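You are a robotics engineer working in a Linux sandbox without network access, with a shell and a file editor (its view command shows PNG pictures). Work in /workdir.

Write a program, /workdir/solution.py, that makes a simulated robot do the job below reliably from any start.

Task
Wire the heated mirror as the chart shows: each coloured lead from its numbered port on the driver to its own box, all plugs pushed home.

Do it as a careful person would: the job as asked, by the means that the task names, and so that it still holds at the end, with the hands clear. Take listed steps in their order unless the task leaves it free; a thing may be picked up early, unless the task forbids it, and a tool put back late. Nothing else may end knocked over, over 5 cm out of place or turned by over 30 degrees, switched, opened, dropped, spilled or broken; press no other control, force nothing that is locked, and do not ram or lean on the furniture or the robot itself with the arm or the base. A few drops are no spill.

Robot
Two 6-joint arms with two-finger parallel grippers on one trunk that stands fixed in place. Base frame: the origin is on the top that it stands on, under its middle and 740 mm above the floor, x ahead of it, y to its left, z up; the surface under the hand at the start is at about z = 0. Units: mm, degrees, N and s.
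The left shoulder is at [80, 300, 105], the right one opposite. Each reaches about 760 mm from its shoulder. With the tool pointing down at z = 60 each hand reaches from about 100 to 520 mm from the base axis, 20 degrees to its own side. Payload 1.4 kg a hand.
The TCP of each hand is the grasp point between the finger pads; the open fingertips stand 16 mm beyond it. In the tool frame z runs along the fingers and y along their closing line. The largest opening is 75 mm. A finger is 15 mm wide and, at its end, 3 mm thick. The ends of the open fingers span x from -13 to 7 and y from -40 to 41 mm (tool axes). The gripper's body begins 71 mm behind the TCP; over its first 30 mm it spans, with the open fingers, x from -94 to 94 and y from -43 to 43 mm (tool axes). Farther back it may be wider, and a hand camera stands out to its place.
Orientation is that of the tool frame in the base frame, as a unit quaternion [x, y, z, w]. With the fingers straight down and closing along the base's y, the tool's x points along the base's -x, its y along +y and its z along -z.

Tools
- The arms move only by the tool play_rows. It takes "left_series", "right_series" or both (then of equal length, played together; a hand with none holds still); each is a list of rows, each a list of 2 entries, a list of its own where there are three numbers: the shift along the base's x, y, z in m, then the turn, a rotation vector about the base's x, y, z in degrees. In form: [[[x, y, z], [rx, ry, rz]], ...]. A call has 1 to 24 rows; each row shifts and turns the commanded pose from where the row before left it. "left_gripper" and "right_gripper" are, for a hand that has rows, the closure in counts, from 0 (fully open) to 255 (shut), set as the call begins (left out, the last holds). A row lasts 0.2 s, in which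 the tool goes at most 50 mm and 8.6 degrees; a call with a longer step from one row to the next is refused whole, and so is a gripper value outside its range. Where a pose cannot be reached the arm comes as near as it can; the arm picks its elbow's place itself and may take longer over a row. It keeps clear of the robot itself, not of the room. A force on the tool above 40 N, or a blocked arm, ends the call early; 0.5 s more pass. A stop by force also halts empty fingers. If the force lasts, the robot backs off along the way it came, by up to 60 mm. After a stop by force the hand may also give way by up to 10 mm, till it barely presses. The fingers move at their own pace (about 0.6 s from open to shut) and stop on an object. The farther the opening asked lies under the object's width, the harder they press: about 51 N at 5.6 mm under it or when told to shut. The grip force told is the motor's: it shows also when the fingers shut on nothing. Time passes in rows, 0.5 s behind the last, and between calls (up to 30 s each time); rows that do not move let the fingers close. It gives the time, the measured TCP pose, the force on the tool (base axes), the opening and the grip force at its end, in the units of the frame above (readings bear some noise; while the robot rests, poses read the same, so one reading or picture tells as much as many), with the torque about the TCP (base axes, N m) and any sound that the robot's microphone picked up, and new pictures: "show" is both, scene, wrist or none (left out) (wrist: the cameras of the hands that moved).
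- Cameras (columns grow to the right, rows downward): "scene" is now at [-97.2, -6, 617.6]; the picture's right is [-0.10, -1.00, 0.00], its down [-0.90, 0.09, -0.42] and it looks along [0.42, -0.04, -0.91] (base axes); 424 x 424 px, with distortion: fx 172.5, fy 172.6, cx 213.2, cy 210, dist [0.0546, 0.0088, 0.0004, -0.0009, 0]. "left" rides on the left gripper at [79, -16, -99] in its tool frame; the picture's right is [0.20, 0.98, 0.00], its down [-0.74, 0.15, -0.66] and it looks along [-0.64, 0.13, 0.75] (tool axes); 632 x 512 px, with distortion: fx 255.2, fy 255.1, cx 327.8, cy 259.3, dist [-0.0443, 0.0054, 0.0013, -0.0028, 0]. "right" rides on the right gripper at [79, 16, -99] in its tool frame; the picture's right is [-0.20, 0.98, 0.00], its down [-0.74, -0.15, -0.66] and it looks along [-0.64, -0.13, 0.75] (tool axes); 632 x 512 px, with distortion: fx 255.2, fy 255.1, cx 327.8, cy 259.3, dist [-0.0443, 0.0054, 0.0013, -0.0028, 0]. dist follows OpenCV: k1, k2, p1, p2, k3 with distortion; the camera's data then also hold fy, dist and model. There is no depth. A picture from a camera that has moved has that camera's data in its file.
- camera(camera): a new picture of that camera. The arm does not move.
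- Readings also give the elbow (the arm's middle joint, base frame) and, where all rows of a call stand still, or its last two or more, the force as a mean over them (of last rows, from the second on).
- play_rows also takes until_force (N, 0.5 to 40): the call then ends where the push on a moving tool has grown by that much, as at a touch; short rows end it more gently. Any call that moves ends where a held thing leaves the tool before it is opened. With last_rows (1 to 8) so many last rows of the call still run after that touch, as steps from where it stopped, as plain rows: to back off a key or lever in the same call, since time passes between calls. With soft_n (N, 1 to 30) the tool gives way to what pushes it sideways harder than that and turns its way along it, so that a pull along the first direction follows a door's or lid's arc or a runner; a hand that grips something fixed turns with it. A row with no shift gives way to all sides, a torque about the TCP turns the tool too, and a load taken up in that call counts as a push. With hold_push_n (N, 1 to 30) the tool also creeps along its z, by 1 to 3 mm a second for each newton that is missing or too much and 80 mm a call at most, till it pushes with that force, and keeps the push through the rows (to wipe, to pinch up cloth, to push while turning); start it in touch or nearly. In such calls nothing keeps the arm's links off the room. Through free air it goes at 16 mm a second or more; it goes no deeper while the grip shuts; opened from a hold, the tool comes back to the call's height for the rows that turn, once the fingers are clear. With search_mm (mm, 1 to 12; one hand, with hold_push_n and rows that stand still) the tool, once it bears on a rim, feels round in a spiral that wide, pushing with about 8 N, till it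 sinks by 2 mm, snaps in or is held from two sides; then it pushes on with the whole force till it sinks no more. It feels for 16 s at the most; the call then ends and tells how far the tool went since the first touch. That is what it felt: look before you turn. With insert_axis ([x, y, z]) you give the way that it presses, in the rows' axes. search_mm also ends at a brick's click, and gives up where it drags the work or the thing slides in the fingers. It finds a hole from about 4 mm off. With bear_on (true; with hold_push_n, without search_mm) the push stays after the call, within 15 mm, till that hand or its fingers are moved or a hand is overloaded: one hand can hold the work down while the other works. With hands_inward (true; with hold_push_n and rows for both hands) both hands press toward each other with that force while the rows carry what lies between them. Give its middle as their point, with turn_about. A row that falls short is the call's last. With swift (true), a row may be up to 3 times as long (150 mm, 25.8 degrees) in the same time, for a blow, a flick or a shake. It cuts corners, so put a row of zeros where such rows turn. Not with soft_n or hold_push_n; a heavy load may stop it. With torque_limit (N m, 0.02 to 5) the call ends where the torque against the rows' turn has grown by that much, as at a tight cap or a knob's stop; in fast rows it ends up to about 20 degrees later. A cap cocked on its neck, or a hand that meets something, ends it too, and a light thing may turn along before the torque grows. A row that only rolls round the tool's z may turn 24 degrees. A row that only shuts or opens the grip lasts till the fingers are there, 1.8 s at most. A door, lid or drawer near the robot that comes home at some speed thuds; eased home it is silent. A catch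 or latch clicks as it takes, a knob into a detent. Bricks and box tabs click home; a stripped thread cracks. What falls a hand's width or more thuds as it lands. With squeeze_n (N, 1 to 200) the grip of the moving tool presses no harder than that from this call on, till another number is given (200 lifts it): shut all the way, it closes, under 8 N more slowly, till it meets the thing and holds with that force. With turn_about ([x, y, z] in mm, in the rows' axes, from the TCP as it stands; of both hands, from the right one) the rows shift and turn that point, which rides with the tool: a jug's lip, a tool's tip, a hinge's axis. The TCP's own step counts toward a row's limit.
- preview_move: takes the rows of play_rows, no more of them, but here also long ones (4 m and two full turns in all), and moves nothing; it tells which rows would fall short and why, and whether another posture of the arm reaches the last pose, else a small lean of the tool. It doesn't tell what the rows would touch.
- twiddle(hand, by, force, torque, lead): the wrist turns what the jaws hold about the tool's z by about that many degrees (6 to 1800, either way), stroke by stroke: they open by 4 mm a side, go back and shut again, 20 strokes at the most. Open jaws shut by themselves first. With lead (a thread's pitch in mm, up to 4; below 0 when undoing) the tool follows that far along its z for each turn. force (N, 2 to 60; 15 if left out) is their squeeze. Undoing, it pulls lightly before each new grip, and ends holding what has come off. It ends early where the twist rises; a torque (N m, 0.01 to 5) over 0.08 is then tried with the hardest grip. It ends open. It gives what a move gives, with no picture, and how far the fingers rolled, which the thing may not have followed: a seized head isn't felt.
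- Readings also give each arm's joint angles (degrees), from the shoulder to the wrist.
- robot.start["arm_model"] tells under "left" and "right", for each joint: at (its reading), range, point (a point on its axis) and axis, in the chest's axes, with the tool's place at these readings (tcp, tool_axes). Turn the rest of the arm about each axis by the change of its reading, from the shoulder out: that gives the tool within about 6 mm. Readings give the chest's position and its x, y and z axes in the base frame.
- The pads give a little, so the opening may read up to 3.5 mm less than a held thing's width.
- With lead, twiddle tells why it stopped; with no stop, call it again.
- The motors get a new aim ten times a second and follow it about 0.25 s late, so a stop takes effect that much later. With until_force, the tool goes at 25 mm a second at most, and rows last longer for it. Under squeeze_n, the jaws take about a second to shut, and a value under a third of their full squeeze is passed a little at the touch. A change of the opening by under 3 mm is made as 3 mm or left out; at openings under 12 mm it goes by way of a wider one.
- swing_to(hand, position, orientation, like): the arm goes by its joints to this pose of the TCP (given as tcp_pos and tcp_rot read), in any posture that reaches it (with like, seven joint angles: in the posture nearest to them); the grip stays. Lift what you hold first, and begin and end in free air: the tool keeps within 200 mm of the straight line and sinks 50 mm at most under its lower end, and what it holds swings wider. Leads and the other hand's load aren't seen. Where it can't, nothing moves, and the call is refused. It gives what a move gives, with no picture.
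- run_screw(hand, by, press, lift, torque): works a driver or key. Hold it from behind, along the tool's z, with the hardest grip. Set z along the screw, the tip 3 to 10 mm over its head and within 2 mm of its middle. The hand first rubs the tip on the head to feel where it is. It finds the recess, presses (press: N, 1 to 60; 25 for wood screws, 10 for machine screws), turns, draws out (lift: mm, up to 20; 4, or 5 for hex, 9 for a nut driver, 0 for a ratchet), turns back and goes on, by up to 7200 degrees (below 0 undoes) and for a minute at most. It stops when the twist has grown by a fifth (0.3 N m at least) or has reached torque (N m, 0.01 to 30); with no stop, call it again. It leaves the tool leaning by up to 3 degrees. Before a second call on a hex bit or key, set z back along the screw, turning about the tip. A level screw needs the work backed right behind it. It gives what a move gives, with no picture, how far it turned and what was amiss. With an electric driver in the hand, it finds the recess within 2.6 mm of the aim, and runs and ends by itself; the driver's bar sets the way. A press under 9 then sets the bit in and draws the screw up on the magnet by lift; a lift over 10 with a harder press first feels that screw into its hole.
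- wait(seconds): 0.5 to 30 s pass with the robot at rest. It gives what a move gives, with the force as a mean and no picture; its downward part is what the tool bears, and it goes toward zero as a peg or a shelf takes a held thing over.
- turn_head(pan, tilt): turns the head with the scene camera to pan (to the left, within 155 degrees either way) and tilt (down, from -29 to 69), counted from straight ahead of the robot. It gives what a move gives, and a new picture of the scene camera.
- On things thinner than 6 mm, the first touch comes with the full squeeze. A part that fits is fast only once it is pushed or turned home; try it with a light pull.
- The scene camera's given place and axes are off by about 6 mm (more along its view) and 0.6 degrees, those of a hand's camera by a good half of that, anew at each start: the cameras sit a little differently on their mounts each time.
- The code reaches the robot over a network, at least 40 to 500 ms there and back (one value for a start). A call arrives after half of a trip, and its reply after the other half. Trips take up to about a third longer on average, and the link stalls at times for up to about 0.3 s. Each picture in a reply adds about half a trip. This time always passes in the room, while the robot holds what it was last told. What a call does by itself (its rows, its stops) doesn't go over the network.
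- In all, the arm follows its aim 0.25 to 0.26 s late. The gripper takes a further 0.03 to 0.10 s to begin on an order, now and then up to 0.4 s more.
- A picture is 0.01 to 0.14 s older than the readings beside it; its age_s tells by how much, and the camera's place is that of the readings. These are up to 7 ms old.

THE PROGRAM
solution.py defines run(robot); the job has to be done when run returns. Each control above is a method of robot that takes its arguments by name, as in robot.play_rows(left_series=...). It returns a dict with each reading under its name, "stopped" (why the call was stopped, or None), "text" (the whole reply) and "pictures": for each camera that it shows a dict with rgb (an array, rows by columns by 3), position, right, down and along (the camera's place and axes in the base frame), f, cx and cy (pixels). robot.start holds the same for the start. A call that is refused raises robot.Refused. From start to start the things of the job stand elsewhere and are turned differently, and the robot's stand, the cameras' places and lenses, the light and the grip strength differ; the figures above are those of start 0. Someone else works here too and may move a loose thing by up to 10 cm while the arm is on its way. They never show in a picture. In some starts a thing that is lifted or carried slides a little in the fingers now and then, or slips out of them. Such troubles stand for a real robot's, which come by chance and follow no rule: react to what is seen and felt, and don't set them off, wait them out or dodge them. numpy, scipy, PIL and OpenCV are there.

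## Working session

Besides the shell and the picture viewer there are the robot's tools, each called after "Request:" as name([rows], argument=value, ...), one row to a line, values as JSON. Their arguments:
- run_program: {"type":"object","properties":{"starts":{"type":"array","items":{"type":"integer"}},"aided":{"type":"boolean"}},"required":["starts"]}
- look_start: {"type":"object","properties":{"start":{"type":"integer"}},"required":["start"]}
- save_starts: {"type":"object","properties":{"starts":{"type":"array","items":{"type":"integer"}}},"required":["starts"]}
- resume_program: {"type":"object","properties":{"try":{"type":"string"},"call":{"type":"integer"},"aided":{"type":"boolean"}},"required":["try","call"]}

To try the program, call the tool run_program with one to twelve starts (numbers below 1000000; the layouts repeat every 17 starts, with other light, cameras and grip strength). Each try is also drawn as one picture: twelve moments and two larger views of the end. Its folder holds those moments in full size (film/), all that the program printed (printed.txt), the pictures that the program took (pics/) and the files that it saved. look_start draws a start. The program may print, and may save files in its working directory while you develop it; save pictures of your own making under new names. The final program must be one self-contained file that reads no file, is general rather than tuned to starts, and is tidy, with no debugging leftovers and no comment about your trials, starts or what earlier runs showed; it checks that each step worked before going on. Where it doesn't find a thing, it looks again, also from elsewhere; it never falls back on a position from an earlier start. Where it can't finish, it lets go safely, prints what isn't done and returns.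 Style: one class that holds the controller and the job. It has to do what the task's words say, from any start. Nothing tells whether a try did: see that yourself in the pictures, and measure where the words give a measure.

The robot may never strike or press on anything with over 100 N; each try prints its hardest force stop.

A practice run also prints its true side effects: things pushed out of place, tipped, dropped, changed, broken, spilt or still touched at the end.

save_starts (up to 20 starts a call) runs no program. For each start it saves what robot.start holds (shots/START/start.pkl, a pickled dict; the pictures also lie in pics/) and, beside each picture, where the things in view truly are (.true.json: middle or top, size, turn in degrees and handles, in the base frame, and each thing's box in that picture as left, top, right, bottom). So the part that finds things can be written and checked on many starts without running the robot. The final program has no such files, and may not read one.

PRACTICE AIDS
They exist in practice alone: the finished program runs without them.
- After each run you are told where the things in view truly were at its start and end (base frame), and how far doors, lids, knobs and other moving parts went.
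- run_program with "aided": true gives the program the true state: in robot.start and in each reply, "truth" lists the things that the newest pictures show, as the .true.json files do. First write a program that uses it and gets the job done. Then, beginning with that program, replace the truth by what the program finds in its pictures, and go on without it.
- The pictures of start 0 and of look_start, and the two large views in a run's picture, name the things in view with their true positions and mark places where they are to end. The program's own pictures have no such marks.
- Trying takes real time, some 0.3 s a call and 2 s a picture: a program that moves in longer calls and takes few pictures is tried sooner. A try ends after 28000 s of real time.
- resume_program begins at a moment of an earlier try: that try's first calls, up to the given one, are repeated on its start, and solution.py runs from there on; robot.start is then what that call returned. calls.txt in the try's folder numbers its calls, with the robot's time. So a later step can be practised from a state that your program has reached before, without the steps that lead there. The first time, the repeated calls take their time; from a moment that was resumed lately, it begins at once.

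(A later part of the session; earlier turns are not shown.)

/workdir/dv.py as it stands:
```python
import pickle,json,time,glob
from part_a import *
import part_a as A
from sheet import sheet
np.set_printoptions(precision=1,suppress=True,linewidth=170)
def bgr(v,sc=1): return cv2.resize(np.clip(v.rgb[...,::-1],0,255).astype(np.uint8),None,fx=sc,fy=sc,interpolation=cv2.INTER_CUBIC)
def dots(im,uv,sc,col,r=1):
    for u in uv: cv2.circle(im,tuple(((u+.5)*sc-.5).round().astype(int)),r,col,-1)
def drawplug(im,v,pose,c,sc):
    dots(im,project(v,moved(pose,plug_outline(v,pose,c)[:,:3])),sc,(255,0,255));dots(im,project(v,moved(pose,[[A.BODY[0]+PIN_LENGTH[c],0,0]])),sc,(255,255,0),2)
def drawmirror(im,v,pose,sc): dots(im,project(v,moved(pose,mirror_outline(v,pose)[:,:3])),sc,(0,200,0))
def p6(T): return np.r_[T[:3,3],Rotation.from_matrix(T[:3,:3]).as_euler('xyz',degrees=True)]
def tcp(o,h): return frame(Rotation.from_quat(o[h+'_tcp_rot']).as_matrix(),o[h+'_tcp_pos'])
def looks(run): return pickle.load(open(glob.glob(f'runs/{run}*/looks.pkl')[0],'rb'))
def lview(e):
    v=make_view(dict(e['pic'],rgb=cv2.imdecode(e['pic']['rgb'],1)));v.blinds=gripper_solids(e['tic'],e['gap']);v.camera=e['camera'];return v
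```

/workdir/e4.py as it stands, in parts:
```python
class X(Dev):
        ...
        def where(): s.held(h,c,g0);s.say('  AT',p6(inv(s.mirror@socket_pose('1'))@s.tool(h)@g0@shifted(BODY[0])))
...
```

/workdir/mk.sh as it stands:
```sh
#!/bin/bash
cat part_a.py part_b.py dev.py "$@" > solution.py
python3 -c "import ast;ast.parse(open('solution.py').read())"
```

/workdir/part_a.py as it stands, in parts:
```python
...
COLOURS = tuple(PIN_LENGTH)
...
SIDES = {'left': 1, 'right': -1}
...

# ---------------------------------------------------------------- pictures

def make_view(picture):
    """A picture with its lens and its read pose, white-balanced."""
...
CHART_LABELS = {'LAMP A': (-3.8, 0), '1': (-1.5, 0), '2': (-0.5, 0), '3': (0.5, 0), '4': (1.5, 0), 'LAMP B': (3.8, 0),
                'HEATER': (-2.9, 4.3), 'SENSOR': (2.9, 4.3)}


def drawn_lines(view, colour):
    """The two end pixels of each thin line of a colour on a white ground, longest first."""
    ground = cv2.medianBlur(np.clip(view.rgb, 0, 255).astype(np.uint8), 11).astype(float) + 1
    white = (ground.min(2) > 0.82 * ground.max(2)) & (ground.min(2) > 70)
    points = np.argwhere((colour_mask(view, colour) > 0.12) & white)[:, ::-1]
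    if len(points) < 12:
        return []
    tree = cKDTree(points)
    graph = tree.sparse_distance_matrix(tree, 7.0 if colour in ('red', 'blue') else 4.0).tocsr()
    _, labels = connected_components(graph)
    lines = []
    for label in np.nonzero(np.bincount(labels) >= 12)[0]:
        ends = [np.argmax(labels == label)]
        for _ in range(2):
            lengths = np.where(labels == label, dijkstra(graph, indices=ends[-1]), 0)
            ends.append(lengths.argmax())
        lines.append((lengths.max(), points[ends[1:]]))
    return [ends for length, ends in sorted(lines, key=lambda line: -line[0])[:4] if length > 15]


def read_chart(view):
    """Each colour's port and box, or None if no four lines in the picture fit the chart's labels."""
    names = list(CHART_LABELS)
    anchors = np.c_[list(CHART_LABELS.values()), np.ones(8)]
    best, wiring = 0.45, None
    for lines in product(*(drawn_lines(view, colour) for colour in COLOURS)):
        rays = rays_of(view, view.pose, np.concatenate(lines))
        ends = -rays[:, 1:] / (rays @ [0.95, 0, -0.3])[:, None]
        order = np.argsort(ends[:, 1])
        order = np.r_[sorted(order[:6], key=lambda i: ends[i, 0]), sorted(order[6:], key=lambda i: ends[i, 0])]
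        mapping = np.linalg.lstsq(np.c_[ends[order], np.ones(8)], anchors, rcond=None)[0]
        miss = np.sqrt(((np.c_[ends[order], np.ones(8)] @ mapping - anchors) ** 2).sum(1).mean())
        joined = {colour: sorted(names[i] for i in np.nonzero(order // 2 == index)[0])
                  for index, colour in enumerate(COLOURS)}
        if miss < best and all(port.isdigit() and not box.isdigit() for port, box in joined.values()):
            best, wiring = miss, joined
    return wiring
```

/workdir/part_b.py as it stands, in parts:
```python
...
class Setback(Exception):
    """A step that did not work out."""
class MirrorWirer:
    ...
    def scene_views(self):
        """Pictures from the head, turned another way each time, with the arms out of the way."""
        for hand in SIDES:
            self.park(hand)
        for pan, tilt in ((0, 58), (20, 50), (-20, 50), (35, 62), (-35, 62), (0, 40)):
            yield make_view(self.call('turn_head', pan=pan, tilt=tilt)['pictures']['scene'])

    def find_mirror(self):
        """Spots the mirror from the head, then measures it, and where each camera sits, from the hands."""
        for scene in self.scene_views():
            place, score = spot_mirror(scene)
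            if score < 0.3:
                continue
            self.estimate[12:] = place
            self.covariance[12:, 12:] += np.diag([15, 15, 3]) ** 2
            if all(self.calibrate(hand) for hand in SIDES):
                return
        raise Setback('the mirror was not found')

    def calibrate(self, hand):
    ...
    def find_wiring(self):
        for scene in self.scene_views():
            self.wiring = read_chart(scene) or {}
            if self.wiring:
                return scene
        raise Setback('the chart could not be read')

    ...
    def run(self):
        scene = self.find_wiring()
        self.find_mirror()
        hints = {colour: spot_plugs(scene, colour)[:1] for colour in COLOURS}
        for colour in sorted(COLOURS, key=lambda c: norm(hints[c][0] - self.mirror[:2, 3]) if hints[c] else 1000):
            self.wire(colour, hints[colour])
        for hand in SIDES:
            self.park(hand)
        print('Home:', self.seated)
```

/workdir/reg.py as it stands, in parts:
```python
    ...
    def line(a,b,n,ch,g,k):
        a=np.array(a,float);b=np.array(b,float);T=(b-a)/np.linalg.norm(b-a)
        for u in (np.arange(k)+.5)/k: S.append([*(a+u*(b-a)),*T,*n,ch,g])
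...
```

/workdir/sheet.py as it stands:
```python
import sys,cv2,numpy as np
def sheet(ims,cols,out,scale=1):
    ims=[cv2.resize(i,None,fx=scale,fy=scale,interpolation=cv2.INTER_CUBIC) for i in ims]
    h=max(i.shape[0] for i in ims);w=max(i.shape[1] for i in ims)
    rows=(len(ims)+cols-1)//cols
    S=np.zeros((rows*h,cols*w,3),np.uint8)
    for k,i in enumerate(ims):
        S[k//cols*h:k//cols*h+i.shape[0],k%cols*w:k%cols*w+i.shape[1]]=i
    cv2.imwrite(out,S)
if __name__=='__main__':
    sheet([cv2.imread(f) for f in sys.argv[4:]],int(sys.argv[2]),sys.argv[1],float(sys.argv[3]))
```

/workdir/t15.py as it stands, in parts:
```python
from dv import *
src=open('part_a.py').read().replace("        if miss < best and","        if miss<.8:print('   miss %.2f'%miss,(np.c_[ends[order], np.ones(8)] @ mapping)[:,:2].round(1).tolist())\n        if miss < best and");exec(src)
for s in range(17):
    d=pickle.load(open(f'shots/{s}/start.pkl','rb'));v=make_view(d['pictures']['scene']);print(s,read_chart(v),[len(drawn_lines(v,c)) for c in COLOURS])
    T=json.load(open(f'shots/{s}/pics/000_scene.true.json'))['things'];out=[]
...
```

View /workdir/v/a.png

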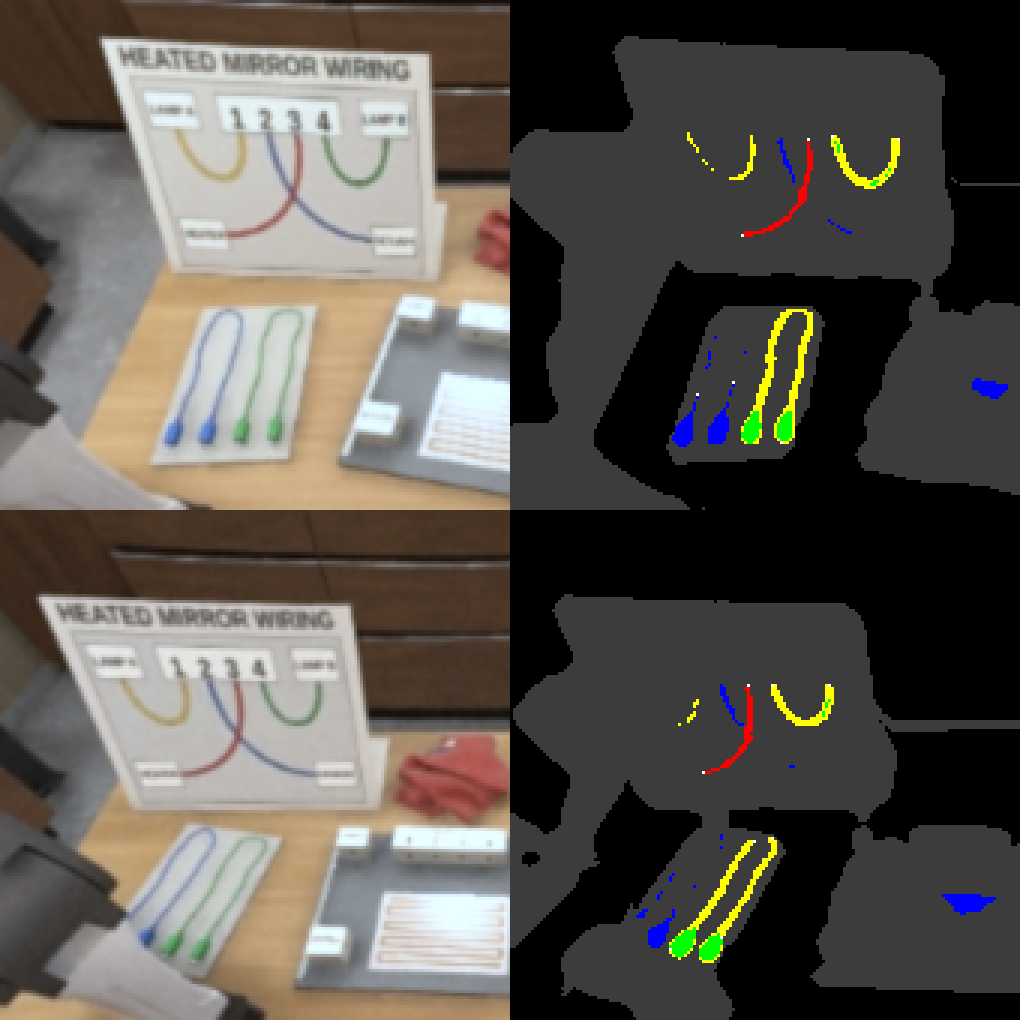

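```bash
cd /workdir && python3 - <<'E'
s=open('part_a.py').read()
a=s.index("def drawn_lines(view, colour):");b=s.index("def read_chart(view):")
s=s[:a]+'''def drawn_lines(view, colour):
    """The two end pixels of each thin line of a colour on a white ground, longest first."""
    ground = cv2.medianBlur(np.clip(view.rgb, 0, 255).astype(np.uint8), 11).astype(np.float32) + 1
    white = (ground.min(2) > 0.8 * ground.max(2)) & (ground.min(2) > 60)
    tint = cv2.GaussianBlur(np.log(view.rgb / ground), (0, 0), 0.7)
    tint, darker = tint[..., ::2] - tint[..., 1:2], tint.min(2) < -0.08
    amount = tint @ np.array(LINE_TINTS[colour])
    points = np.argwhere((amount > 0.06) & (amount > 0.85 * norm(tint, axis=2)) & white & darker)[:, ::-1]
    if len(points) < 12:
        return []
    tree = cKDTree(points)
    graph = tree.sparse_distance_matrix(tree, 9.0).tocsr()
    _, labels = connected_components(graph)
    lines = []
    for label in np.nonzero(np.bincount(labels) >= 20)[0]:
        ends = [np.argmax(labels == label)]
        for _ in range(2):
            lengths = np.where(labels == label, dijkstra(graph, indices=ends[-1]), 0)
            ends.append(lengths.argmax())
        lines.append((amount[points[labels == label, 1], points[labels == label, 0]].sum(), points[ends[1:]]))
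    return [ends for _, ends in sorted(lines, key=lambda line: -line[0])[:5]]


'''+s[b:]
s=s.replace("""                'HEATER': (-2.9, 4.3), 'SENSOR': (2.9, 4.3)}
""","""                'HEATER': (-2.9, 4.3), 'SENSOR': (2.9, 4.3)}
LINE_TINTS = {'yellow': (0.24, -0.97), 'red': (1.0, 0.0), 'green': (-0.77, -0.64), 'blue': (-0.45, 0.89)}
""")
open('part_a.py','w').write(s)
E
cat > t18.py <<'E'
from dv import *
import sys
def sview(e): return make_view(dict(e['pic'],rgb=cv2.imdecode(e['pic']['rgb'],1)))
V=[sview(e) for r in('010_start0','010_start13') for e in looks(r)]
V+=[make_view(pickle.load(open(f'shots/{s}/start.pkl','rb'))['pictures']['scene']) for s in range(17)]
ims=[]
for i,v in enumerate(V):
    t=time.time();w=read_chart(v);print(i,w=={'yellow':['1','LAMP A'],'red':['3','HEATER'],'green':['4','LAMP B'],'blue':['2','SENSOR']} if w else None,'%.2f'%(time.time()-t),[len(drawn_lines(v,c)) for c in COLOURS])
    if w: continue
    im=bgr(v)
    for c,col in zip(COLOURS,[(0,255,255),(0,0,255),(0,255,0),(255,0,0)]):
        for l in drawn_lines(v,c):
            cv2.line(im,tuple(map(int,l[0])),tuple(map(int,l[1])),col,1)
    cv2.putText(im,str(i),(5,20),0,.6,(255,255,255),2)
    ims.append(im[:260])
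sheet(ims,4,'v/a.png',1)
E
python3 t18.py
```

```text
0 True 0.44 [5, 5, 5, 5]
1 True 0.44 [5, 5, 4, 5]
2 True 0.37 [5, 5, 2, 4]
3 True 0.36 [5, 5, 2, 4]
4 None 0.43 [5, 5, 4, 5]
5 True 0.45 [5, 5, 4, 5]
6 True 0.38 [5, 5, 2, 4]
7 True 0.36 [5, 5, 4, 4]
8 True 0.39 [5, 5, 2, 5]
9 True 0.39 [5, 3, 3, 5]
10 None 0.38 [5, 3, 4, 3]
11 True 0.40 [5, 5, 4, 5]
12 None 0.36 [5, 3, 3, 5]
13 None 0.38 [5, 5, 2, 3]
14 None 0.36 [5, 5, 3, 4]
15 True 0.34 [5, 5, 2, 3]
16 True 0.40 [5, 3, 2, 4]
17 True 0.41 [5, 5, 2, 3]
18 True 0.38 [5, 5, 2, 5]
19 True 0.43 [5, 5, 4, 3]
20 None 0.42 [5, 5, 3, 5]
21 None 0.35 [5, 5, 3, 2]
22 True 0.35 [5, 5, 2, 4]
23 False 0.37 [5, 5, 2, 3]
24 False 0.37 [5, 5, 2, 3]
25 None 0.33 [5, 3, 2, 4]
26 True 0.39 [5, 5, 3, 2]
27 None 0.36 [5, 3, 3, 5]
28 True 0.40 [5, 5, 2, 2]
```

View /workdir/v/a.png

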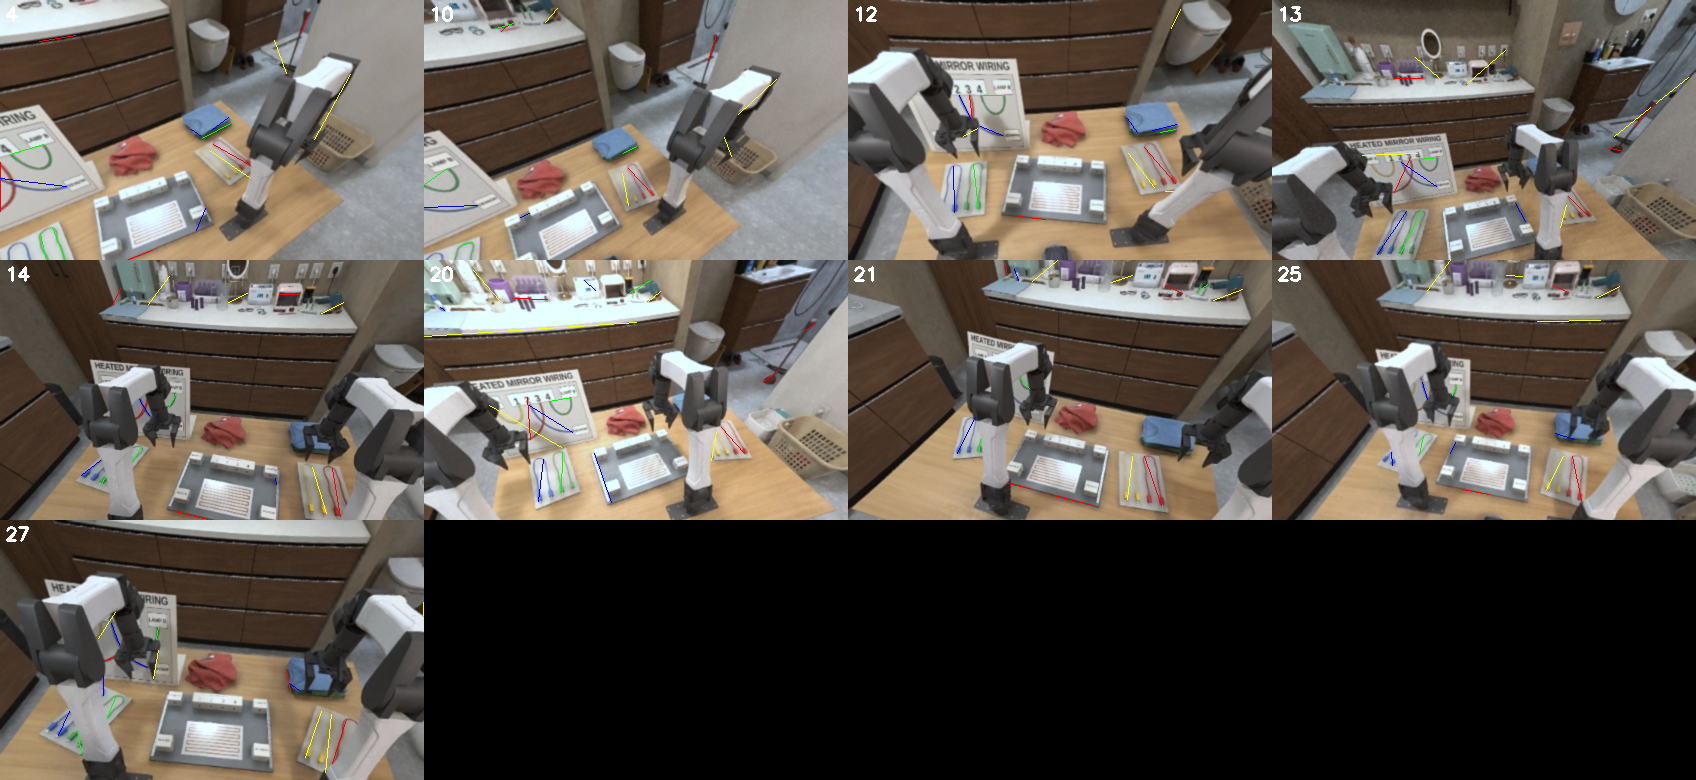

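```bash
cd /workdir && cat > t19.py <<'E'
from dv import *
import inspect
src=inspect.getsource(read_chart).replace("return wiring","return wiring,best,keep").replace("best, wiring = miss, joined","best, wiring,keep = miss, joined,lines").replace("best, wiring = 0.45, None","best, wiring,keep = 0.45, None,None")
exec(src)
def sview(e): return make_view(dict(e['pic'],rgb=cv2.imdecode(e['pic']['rgb'],1)))
V=[sview(e) for r in('010_start0','010_start13') for e in looks(r)]
V+=[make_view(pickle.load(open(f'shots/{s}/start.pkl','rb'))['pictures']['scene']) for s in range(17)]
ims=[]
for i,v in enumerate(V):
    w,b,L=read_chart(v)
    if not w: continue
    ok=w=={'yellow':['1','LAMP A'],'red':['3','HEATER'],'green':['4','LAMP B'],'blue':['2','SENSOR']}
    print(i,ok,'%.2f'%b,'' if ok else w)
    if ok: continue
    im=bgr(v,3)
    for l,col in zip(L,[(0,255,255),(0,0,255),(0,255,0),(255,0,0)]):
        cv2.line(im,tuple(map(int,l[0]*3)),tuple(map(int,l[1]*3)),col,1)
    ims.append(im[200:700,:700])
sheet(ims,2,'v/a.png',1)
E
python3 t19.py
```

```text
0 True 0.08 
1 True 0.08 
2 True 0.17 
3 True 0.07 
5 True 0.08 
6 True 0.09 
7 True 0.12 
8 True 0.09 
9 True 0.07 
11 True 0.10 
15 True 0.07 
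16 True 0.09 
17 True 0.38 
18 True 0.06 
19 True 0.37 
22 True 0.09 
23 False 0.40 {'yellow': ['1', 'LAMP A'], 'red': ['4', 'HEATER'], 'green': ['3', 'LAMP B'], 'blue': ['2', 'SENSOR']}
24 False 0.38 {'yellow': ['2', 'LAMP A'], 'red': ['3', 'HEATER'], 'green': ['4', 'LAMP B'], 'blue': ['1', 'SENSOR']}
26 True 0.37 
28 True 0.10 
```

View /workdir/v/a.png

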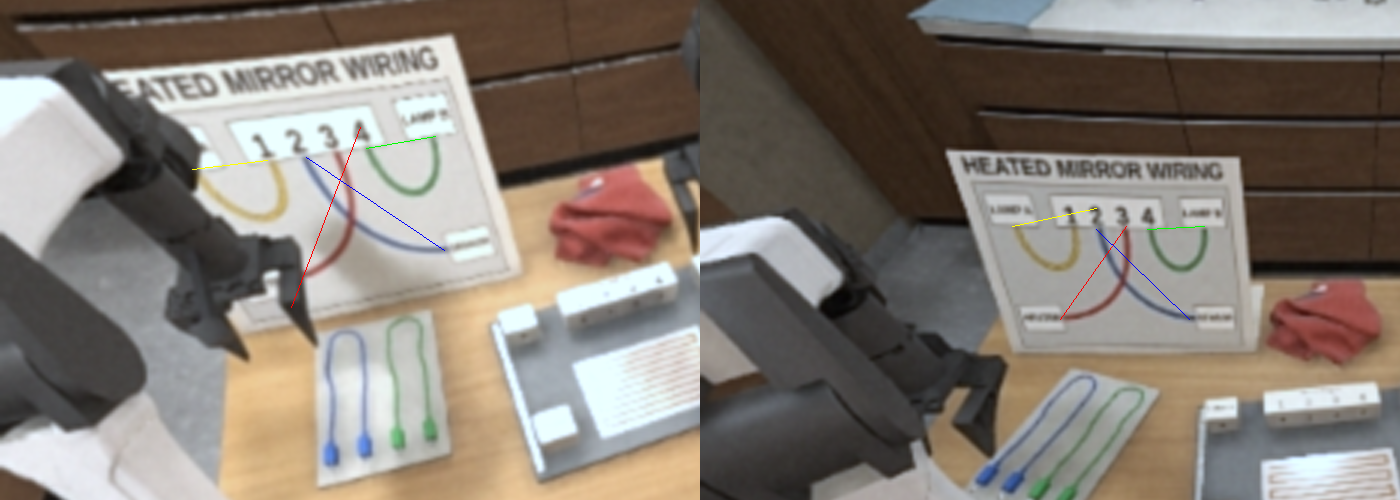

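```bash
cd /workdir && python3 - <<'E'
s=open('part_a.py').read()
s=s.replace("""    tint, darker = tint[..., ::2] - tint[..., 1:2], tint.min(2) < -0.08
    amount = tint @ np.array(LINE_TINTS[colour])
    points = np.argwhere((amount > 0.06) & (amount > 0.85 * norm(tint, axis=2)) & white & darker)[:, ::-1]
""","""    tint, shade = tint[..., ::2] - tint[..., 1:2], -tint.min(2)
    amount = tint @ np.array(LINE_TINTS[colour])
    drawn = (amount > 0.06) & (amount > 0.85 * norm(tint, axis=2)) & (shade > 0.08) & (amount > 0.3 * shade)
    points = np.argwhere(drawn & white)[:, ::-1]
""")
open('part_a.py','w').write(s)
E
python3 t19.py 2>&1 | head -30 | tr '\n' ';'
python3 - <<'E'
s=open('/workdir/part_a.py').read()
s=s.replace("best, wiring = 0.45, None","best, wiring = 0.22, None")
open('/workdir/part_a.py','w').write(s)
s=open('/workdir/part_b.py').read()
s=s.replace("""        for scene in self.scene_views():
            self.wiring = read_chart(scene) or {}
            if self.wiring:
                return scene
        raise Setback('the chart could not be read')
""","""        \"\"\"Reads the chart till two pictures agree.\"\"\"
        readings = []
        for scene in self.scene_views():
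            reading = read_chart(scene)
            if reading and reading in readings:
                self.wiring = reading
                return
            readings.append(reading)
        raise Setback('the chart could not be read')
""")
s=s.replace("""        scene = self.find_wiring()
        self.find_mirror()
""","""        self.find_wiring()
        scene = self.find_mirror()
""")
s=s.replace("""            if all(self.calibrate(hand) for hand in SIDES):
                return
""","""            if all(self.calibrate(hand) for hand in SIDES):
                return scene
""")
s=s.replace("((0, 58), (20, 50), (-20, 50), (35, 62), (-35, 62), (0, 40))","((0, 58), (20, 50), (-15, 50), (35, 62), (0, 40), (-35, 62), (10, 66), (30, 40))")
open('/workdir/part_b.py','w').write(s)
E
./mk.sh
```

```text
1 True 0.14 ;2 True 0.15 ;3 True 0.12 ;8 True 0.10 ;9 True 0.11 ;11 True 0.15 ;13 True 0.22 ;16 True 0.09 ;17 True 0.08 ;18 True 0.09 ;19 True 0.13 ;20 True 0.26 ;22 True 0.16 ;23 True 0.12 ;24 True 0.14 ;Traceback (most recent call last):;  File "/workdir/t19.py", line 19, in <module>;    sheet(ims,2,'v/a.png',1);    ~~~~~^^^^^^^^^^^^^^^^^^^;  File "/workdir/sheet.py", line 4, in sheet;    h=max(i.shape[0] for i in ims);w=max(i.shape[1] for i in ims);ValueError: max() iterable argument is empty;
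```

Request:
run_program(starts=[0,13], aided=true)

```text
start 0: the program crashed; ended at 146 s after 67 calls; force stops 0; side effects: none; picture: runs/011_start0/film.png
truly, at the start (base frame, mm): yellow lead middle [384.0, -384.0, 11.0]; yellow plug middle [262.0, -372.0, 15.0], turned -86.0 degrees; yellow plug middle [265.0, -414.0, 15.0], turned -86.0 degrees; blue lead middle [352.0, 390.0, 11.0]; blue plug middle [230.0, 365.0, 15.0], turned -88.0 degrees; red lead middle [390.0, -468.0, 11.0]; red plug middle [268.0, -456.0, 15.0], turned -86.0 degrees; red plug middle [271.0, -498.0, 15.0], turned -86.0 degrees; green lead middle [355.0, 306.0, 11.0]; green plug middle [234.0, 323.0, 15.0], turned -88.0 degrees; green plug middle [235.0, 281.0, 15.0], turned -88.0 degrees; lead board middle [324.0, 347.0, 4.0], turned -88.0 degrees; cable board middle [357.0, -429.0, 4.0], turned -86.0 degrees; wiring chart middle [612.0, 290.0, 133.0], turned -92.0 degrees; heated mirror middle [288.0, -26.0, 27.0], turned -101.0 degrees; folded green t-shirt middle [615.0, -499.0, 10.0], turned -1.0 degrees
truly, at the end (base frame, mm): yellow lead middle [384.0, -384.0, 11.0]; yellow plug middle [262.0, -372.0, 15.0], turned -86.0 degrees; yellow plug middle [265.0, -414.0, 15.0], turned -86.0 degrees; blue lead middle [353.0, 402.0, 11.0]; blue plug middle [229.0, 414.0, 15.0], turned -85.0 degrees; blue plug middle [232.0, 372.0, 15.0], turned -86.0 degrees; red lead middle [390.0, -468.0, 11.0]; red plug middle [268.0, -456.0, 15.0], turned -86.0 degrees; red plug middle [271.0, -498.0, 15.0], turned -86.0 degrees; green lead middle [393.0, 193.0, 14.0]; green plug middle [263.0, 46.0, 19.0], turned 151.0 degrees; green plug middle [468.0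, 376.0, 10.0], turned -25.0 degrees; wiring chart middle [612.0, 290.0, 133.0], turned -92.0 degrees; lead board middle [326.0, 359.0, 4.0], turned -86.0 degrees; heated mirror middle [288.0, -26.0, 27.0], turned -101.0 degrees; small red t-shirt middle [612.0, -90.0, 22.0], its own corners (two of the hem, then the upper outer ends) [[561.0, -113.0, 3.0], [616.0, -84.0, 2.0], [644.0, -152.0, 1.0], [568.0, 25.0, 2.0]], the middle of its top edge [657.0, -55.0, 2.0], 22% lying open
                                ~~~~~~~~~~~~~~^^^^^^^^^^^^^
  File "solution.py", line 1100, in insert
    self.travel(hand, self.holding(shifted(z=40) @ before), pace=22.0)
    ~~~~~~~~~~~^^^^^^^^^^^^^^^^^^^^^^^^^^^^^^^^^^^^^^^^^^^^^^^^^^^^^^^
  File "solution.py", line 746, in travel
    self.cross(hand, goal, **options)
    ~~~~~~~~~~^^^^^^^^^^^^^^^^^^^^^^^
  File "solution.py", line 741, in cross
    self.go(hand, self.eased(hand, self.tool(hand), height), self.eased(hand, goal, height), self.eased(hand, goal),
    ~~~~~~~^^^^^^^^^^^^^^^^^^^^^^^^^^^^^^^^^^^^^^^^^^^^^^^^^^^^^^^^^^^^^^^^^^^^^^^^^^^^^^^^^^^^^^^^^^^^^^^^^^^^^^^^^
            **options)
            ^^^^^^^^^^
  File "solution.py", line 730, in go
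    self.play(hand, path, closure)
    ~~~~~~~~~^^^^^^^^^^^^^^^^^^^^^
  File "solution.py", line 715, in play
    raise Setback(f'the {hand} hand was stopped: {self.state["stopped"]}')
<run_path>.Setback: the right hand was stopped: stopped in row 18 (right hand): the arm was blocked (hand on something outside); the commanded pose is now the measured one

During handling of the above exception, another exception occurred:

Traceback (most recent call last):
  File "solution.py", line 1236, in run
    try:s.run()
        ~~~~~^^
  File "solution.py", line 1175, in run
    self.wire(colour, hints[colour])
    ~~~~~~~~~^^^^^^^^^^^^^^^^^^^^^^^
  File "solution.py", line 1168, in wire
    self.recover()
    ~~~~~~~~~~~~^^
  File "solution.py", line 1230, in recover
    import sys;s.say('SETBACK',sys.exc_info()[1]);super().recover()
                                                  ~~~~~~~~~~~~~~~^^
  File "solution.py", line 1152, in recover
    self.release()
    ~~~~~~~~~~~~^^
  File "solution.py", line 1048, in release
    self.go(hand, self.eased(hand, self.tool(hand) @ shifted(z=-55)), pace=20.0)
    ~~~~~~~^^^^^^^^^^^^^^^^^^^^^^^^^^^^^^^^^^^^^^^^^^^^^^^^^^^^^^^^^^^^^^^^^^^^^
  File "solution.py", line 730, in go
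    self.play(hand, path, closure)
    ~~~~~~~~~^^^^^^^^^^^^^^^^^^^^^
  File "solution.py", line 715, in play
    raise Setback(f'the {hand} hand was stopped: {self.state["stopped"]}')
<run_path>.Setback: the right hand was stopped: stopped in row 3 (right hand): the arm was blocked; the commanded pose is now the measured one

start 13: the program crashed; ended at 222 s after 102 calls; force stops 1, the hardest at 40 N; side effects: lm yellow b is still touched; lm yellow is still touched; picture: runs/011_start13/film.png
truly, at the start (base frame, mm): yellow lead middle [328.0, -247.0, 11.0]; yellow plug middle [213.0, -203.0, 15.0], turned -101.0 degrees; yellow plug middle [205.0, -244.0, 15.0], turned -101.0 degrees; blue lead middle [342.0, 496.0, 11.0]; blue plug middle [226.0, 539.0, 15.0], turned -101.0 degrees; blue plug middle [218.0, 498.0, 15.0], turned -101.0 degrees; red lead middle [312.0, -329.0, 11.0]; red plug middle [197.0, -285.0, 15.0], turned -101.0 degrees; red plug middle [189.0, -327.0, 15.0], turned -101.0 degrees; green lead middle [327.0, 413.0, 11.0]; cable board middle [290.0, -282.0, 4.0], turned -101.0 degrees; folded blue t-shirt middle [568.0, -347.0, 31.0], turned 1.0 degrees; wiring chart middle [577.0, 413.0, 133.0], turned -89.0 degrees; folded green t-shirt middle [565.0, -349.0, 10.0], turned -1.0 degrees; lead board middle [305.0, 460.0, 4.0], turned -101.0 degrees; heated mirror middle [279.0, 69.0, 27.0], turned -93.0 degrees
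truly, at the end (base frame, mm): yellow lead middle [532.0, 39.0, 83.0]; yellow plug middle [360.0, -40.0, 19.0], turned 80.0 degrees; yellow plug middle [669.0, 189.0, 146.0], turned 167.0 degrees; blue lead middle [342.0, 496.0, 11.0]; blue plug middle [226.0, 539.0, 15.0], turned -101.0 degrees; blue plug middle [218.0, 498.0, 15.0], turned -101.0 degrees; red lead middle [312.0, -329.0, 11.0]; red plug middle [197.0, -285.0, 15.0], turned -101.0 degrees; red plug middle [189.0, -327.0, 15.0], turned -101.0 degrees; green lead middle [327.0, 413.0, 11.0]; green plug middle [212.0, 456.0, 15.0], turned -101.0 degrees; small red t-shirt middle [562.0, 60.0, 22.0], its own corners (two of the hem, then the upper outer ends) [[511.0, 37.0, 3.0], [566.0, 66.0, 2.0], [594.0, -2.0, 1.0], [518.0, 175.0, 2.0]], the middle of its top edge [607.0, 95.0, 2.0], 22% lying open; wiring chart middle [660.0, 405.0, 133.0], turned -67.0 degrees; cable board middle [290.0, -282.0, 4.0], turned -101.0 degrees; heated mirror middle [283.0, 122.0, 27.0], turned -83.0 degrees
      ~~~~~~~~~~~~~~^^^^^^^^^^^^^
  File "solution.py", line 1100, in insert
    self.travel(hand, self.holding(shifted(z=40) @ before), pace=22.0)
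    ~~~~~~~~~~~^^^^^^^^^^^^^^^^^^^^^^^^^^^^^^^^^^^^^^^^^^^^^^^^^^^^^^^
  File "solution.py", line 746, in travel
    self.cross(hand, goal, **options)
    ~~~~~~~~~~^^^^^^^^^^^^^^^^^^^^^^^
  File "solution.py", line 741, in cross
    self.go(hand, self.eased(hand, self.tool(hand), height), self.eased(hand, goal, height), self.eased(hand, goal),
    ~~~~~~~^^^^^^^^^^^^^^^^^^^^^^^^^^^^^^^^^^^^^^^^^^^^^^^^^^^^^^^^^^^^^^^^^^^^^^^^^^^^^^^^^^^^^^^^^^^^^^^^^^^^^^^^^
            **options)
            ^^^^^^^^^^
  File "solution.py", line 730, in go
    self.play(hand, path, closure)
    ~~~~~~~~~^^^^^^^^^^^^^^^^^^^^^
  File "solution.py", line 715, in play
    raise Setback(f'the {hand} hand was stopped: {self.state["stopped"]}')
<run_path>.Setback: the left hand was stopped: stopped in row 3 (left hand): the arm was blocked (forearm on something outside); the commanded pose is now the measured one

During handling of the above exception, another exception occurred:

Traceback (most recent call last):
  File "solution.py", line 1236, in run
    try:s.run()
        ~~~~~^^
  File "solution.py", line 1175, in run
    self.wire(colour, hints[colour])
    ~~~~~~~~~^^^^^^^^^^^^^^^^^^^^^^^
  File "solution.py", line 1168, in wire
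    self.recover()
    ~~~~~~~~~~~~^^
  File "solution.py", line 1230, in recover
    import sys;s.say('SETBACK',sys.exc_info()[1]);super().recover()
                                                  ~~~~~~~~~~~~~~~^^
  File "solution.py", line 1152, in recover
    self.release()
    ~~~~~~~~~~~~^^
  File "solution.py", line 1048, in release
    self.go(hand, self.eased(hand, self.tool(hand) @ shifted(z=-55)), pace=20.0)
    ~~~~~~~^^^^^^^^^^^^^^^^^^^^^^^^^^^^^^^^^^^^^^^^^^^^^^^^^^^^^^^^^^^^^^^^^^^^^
  File "solution.py", line 730, in go
    self.play(hand, path, closure)
    ~~~~~~~~~^^^^^^^^^^^^^^^^^^^^^
  File "solution.py", line 715, in play
    raise Setback(f'the {hand} hand was stopped: {self.state["stopped"]}')
<run_path>.Setback: the left hand was stopped: stopped in row 3 (left hand): the arm was blocked (hand on something outside); the commanded pose is now the measured one
```

```bash
cd /workdir && cut -c1-210 runs/011_start0/trace.txt
```

```text
 10   22     look l 449 0.92  corr [-4.7  3.9  2.2 -1.4 -0.9 -0.2] F [-0.3, -1.1, 1.0] gap 75.0
 14   34     look r 420 0.89  corr [ 3.9 -5.8  2.6 -0.3  1.8  2.2] F [-1.4, -1.1, -1.8] gap 75.0
 17   44     look l 66 0.68  corr [-6.   1.1 -4.2 -1.  -1.   0.4] F [0.7, 0.0, 0.1] gap 28.1
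 17   44  plan green 4 from [-107.5  287.5 -166.7] [inf 1.6 1.9 1.8 inf inf inf inf] 1 [ -95.   45. -108.]
 19   48     look l 83 0.70  corr [ 3.7  0.9  3.4  0.6  0.1 -0.6] F [0.3, -0.5, 3.5] gap 28.1
 19   48    plug [ 243.7  284.5   13.9    1.5   -0.8 -179.5] in tool [   1.8   -3.9   69.3 -178.9    0.6   -0.2] [(235, 281, 15, -88.0, 90)]
 19   48  plan green 4 from [-109.9  287.5 -166.3] [inf 1.6 1.9 1.8 inf inf inf inf] 1 [ -95.   45. -108.]
 21   52     look l 34 0.54 NOREG corr [0. 0. 0. 0. 0. 0.] F [0.3, 0.3, 0.9] gap 28.1
 21   52    plug [242.8 283.2  13.3  -0.8  -0.5 179.5] in tool [  2.1   0.1  32.7 179.    0.6   1. ] [(235, 281, 15, -88.0, 90)]
 23   54     look l 26 0.51 NOREG corr [-0.  0.  0. -0.  0.  0.] F [-2.3, 1.2, -1.1] gap 28.1
 23   54    plug [ 241.9  283.1   14.    -0.5   -1.  -178.9] in tool [  3.5   1.1  11.4 179.7   0.6  -1.7] [(235, 281, 15, -88.0, 90)]
 25   56     look l 28 0.53 NOREG corr [ 0. -0.  0. -0.  0.  0.] F [0.5, -0.2, 1.7] gap 12.2
 25   56     held [ 0.2 -0.2  0.2  0.  -1.2  0.4] 0.60
 25   56 LAY green left [ -95.   45. -108.]
 27   61     look l 256 0.87  corr [-4.1  8.1  0.4 -1.   0.3 -1.4] F [1.2, -1.3, 2.3] gap 12.2
 27   61     held [-0.1 -0.1 -0.   0.2 -0.1  0.2] 0.91
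 27   61    at [-28.  -10.7  50.2  -1.   -0.3  -0.4] [(208, 67, 69, -30.0, 89)]
 29   63     look l 233 0.86  corr [0.3 0.2 0.6 0.  0.1 0. ] F [0.1, -0.1, 1.2] gap 12.2
 29   63     held [ 0.5  0.   0.7  0.  -0.4  0.7] 0.92
 29   63    at [-14.4   1.1   9.2  -0.   -0.5  -0. ] [(211, 49, 27, -29.0, 89)]
 33   68     look l 314 0.89  corr [ 0.8 -0.1  0.6  0.  -0.  -0.2] F [-0.6, 2.9, -4.2] gap 27.9
 33   68    plug [ 201.6   40.    18.5   -0.    -0.  -125.6] in tool [   1.    -1.4   63.  -179.7    1.2    6.1] [(204, 38, 19, -36.0, 90)]
 33   68   laid off [-1.7  0.1 -6.3]
 33   68  plan green LAMP B from [-106.6  339.6 -169. ] [inf 2.4 2.9 2.6 inf inf inf inf] 1 [-80. -45. 156.]
 35   74     look l 27 0.55 NOREG corr [ 0.  0.  0. -0.  0. -0.] F [0.6, -0.8, 1.6] gap 27.9
 35   74    plug [228.2 322.4  12.   -1.6   0.6 145.7] in tool [ 27.3  -8.9  79.1 178.5  -0.5  34.2] [(229, 323, 15, -124.0, 90)]
 35   74  plan green LAMP B from [-123.7  328.7  157. ] [inf 2.4 2.9 2.6 inf inf inf inf] 1 [-80. -45. 156.]
 37   78     look l 210 0.74  corr [ 0.3  1.4 -1.4  0.7 -0.6 -0.1] F [2.5, -0.2, 0.4] gap 27.9
 37   78    plug [228.6 322.7  12.8  -2.   -0.7 145.2] in tool [  1.2   3.9  30.3 176.8   1.    0.9] [(229, 323, 15, -124.0, 90)]
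 39   80     look l 154 0.77  corr [-1.1 -0.2 -0.  -0.   0.   0.3] F [3.0, 1.0, 1.0] gap 27.9
 39   80    plug [228.9 322.4  14.   -1.4   0.1 146.3] in tool [  4.8  -0.7  10.7 178.8   0.2  -1.3] [(229, 323, 15, -124.0, 90)]
 41   82     look l 154 0.77  corr [-0.6 -0.1 -0.2 -0.   0.   0.1] F [0.2, 0.4, 0.7] gap 12.0
 41   82     held [ 0.4 -0.5  0.3 -0.1 -1.   1.1] 0.62
 41   82 LAY green left [-80. -45. 156.]
 44   90     look l 356 0.83  corr [ 0.7  1.   5.  -0.6  0.6 -0. ] F [-3.0, 7.0, -1.3] gap 12.0
 44   90     held [ 1.  -0.4  0.8 -0.  -1.4  2.5] 0.69
 44   90    at [-19.9  -2.5  49.3  -0.8  -0.4  -0.2] [(218, -65, 68, -125.0, 90)]
 46   92     look l 283 0.78  corr [-0.6  0.5  0.9 -0.3  0.1  0.1] F [4.4, -6.6, 1.2] gap 12.0
 46   92     held [ 1.9  0.1  2.1  0.3 -2.   1.4] 0.70
 46   92    at [-9.8 -3.2  6.3 -0.7 -1.7 -0.3] [(211, -59, 23, -125.0, 91)]
 50   98     look l 339 0.81  corr [-0.5 -1.4 -0.8  0.2 -0.2  0. ] F [-1.6, 5.5, -3.1] gap 27.9
 50   98    plug [ 189.3  -60.6   18.5    0.    -0.  -171.7] in tool [ 10.3  -6.1  61.2 178.9   0.7 -43.8] [(191, -60, 19, -124.0, 90)]
 50   98   laid off [ 4.8  9.6 43.8]
 50   98  plan green 4 from [ -96.2   49.2 -114.2] [0.6 1.6 1.9 1.9 inf 1.4 inf 1.6] 0 END lean -10 brace [ -89.7 -161.9   66.7  151.5    9.8  169.8]
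 52  104     look l 378 0.89  corr [-1.2 -1.4 -1.8  0.2  0.3  0.1] F [3.3, -4.2, 1.9] gap 27.9
 52  104    plug [178.9  34.2  18.5  -0.    0.  153.8] in tool [ -0.1 -13.4  79.8 160.3  -3.5 -98.4] [(180, 34, 19, 164.0, 90)]
 52  104  plan green 4 from [-117.5   39.   165.2] [inf 1.2 1.5 1.4 0.2 1.2 1.1 1.4] 4 END lean 0 brace [ 97.  155.3  69.  180.    0.  162.6]
 52  104  plan green 4 from [-117.5   39.   165.2] [inf 1.2 1.5 1.4 0.2 1.2 1.1 1.4] 4 END lean 0 brace [ 97.  155.3  69.  180.    0.  162.6]
 57  124     look r 191 0.80  corr [ 0.5  2.6  1.8 -0.4 -0.1  0.5] F [-2.1, -8.0, -1.8] gap 28.3
 57  124    plug [178.   33.9  18.5   0.   -0.  154. ] in tool [ 12.5  -6.8  70.  179.6 -20.2 179. ] [(180, 34, 19, 164.0, 90)]
 57  124  plan green 4 from [-117.3   39.2  165.7] [inf 1.2 1.5 1.4 0.2 1.2 1.1 1.4] 4 END lean 0 brace [  97.   155.3   69.  -180.     0.   162.6]
 59  128     look r 196 0.79  corr [-0.   0.3  0.3 -0.2 -0.  -0.1] F [-0.5, -0.9, 0.8] gap 28.3
 59  128    plug [177.7  33.7  18.6   0.1  -0.  155. ] in tool [   0.3    3.5   32.5 -179.5  -20.2  179. ] [(180, 34, 19, 164.0, 90)]
 61  130     look r 191 0.76  corr [ 1.4 -0.2  0.8  0.1  0.   0.2] F [-0.7, -6.2, -0.1] gap 28.3
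 61  130    plug [178.3  33.2  18.5   0.    0.  154.5] in tool [  -6.4   -1.4   12.7 -179.9  -19.9 -179.5] [(180, 34, 19, 160.0, 90)]
 63  132     look r 192 0.76  corr [-0.6  0.4 -1.   0.2  0.1 -0.1] F [1.4, 0.7, 1.2] gap 12.2
 63  132     held [-0.4  0.1  0.5 -0.3  0.2 -0.3] 0.74
 63  132 INSERT green right 4 lean 0 mirror [284.4 -28.5 -11.8] [(288, -26, 27, -101.0, 0)]
 65  143 STOP stopped in row 18 (right hand): the arm was blocked (hand on something outside); the commanded pose is now the measured one
 65  143 SETBACK the right hand was stopped: stopped in row 18 (right hand): the arm was blocked (hand on something outside); the commanded pose is now the measured one
 66  144 HEARD thud
 67  146 STOP stopped in row 3 (right hand): the arm was blocked; the commanded pose is now the measured one
 67  146 END 0 real 195 s
```

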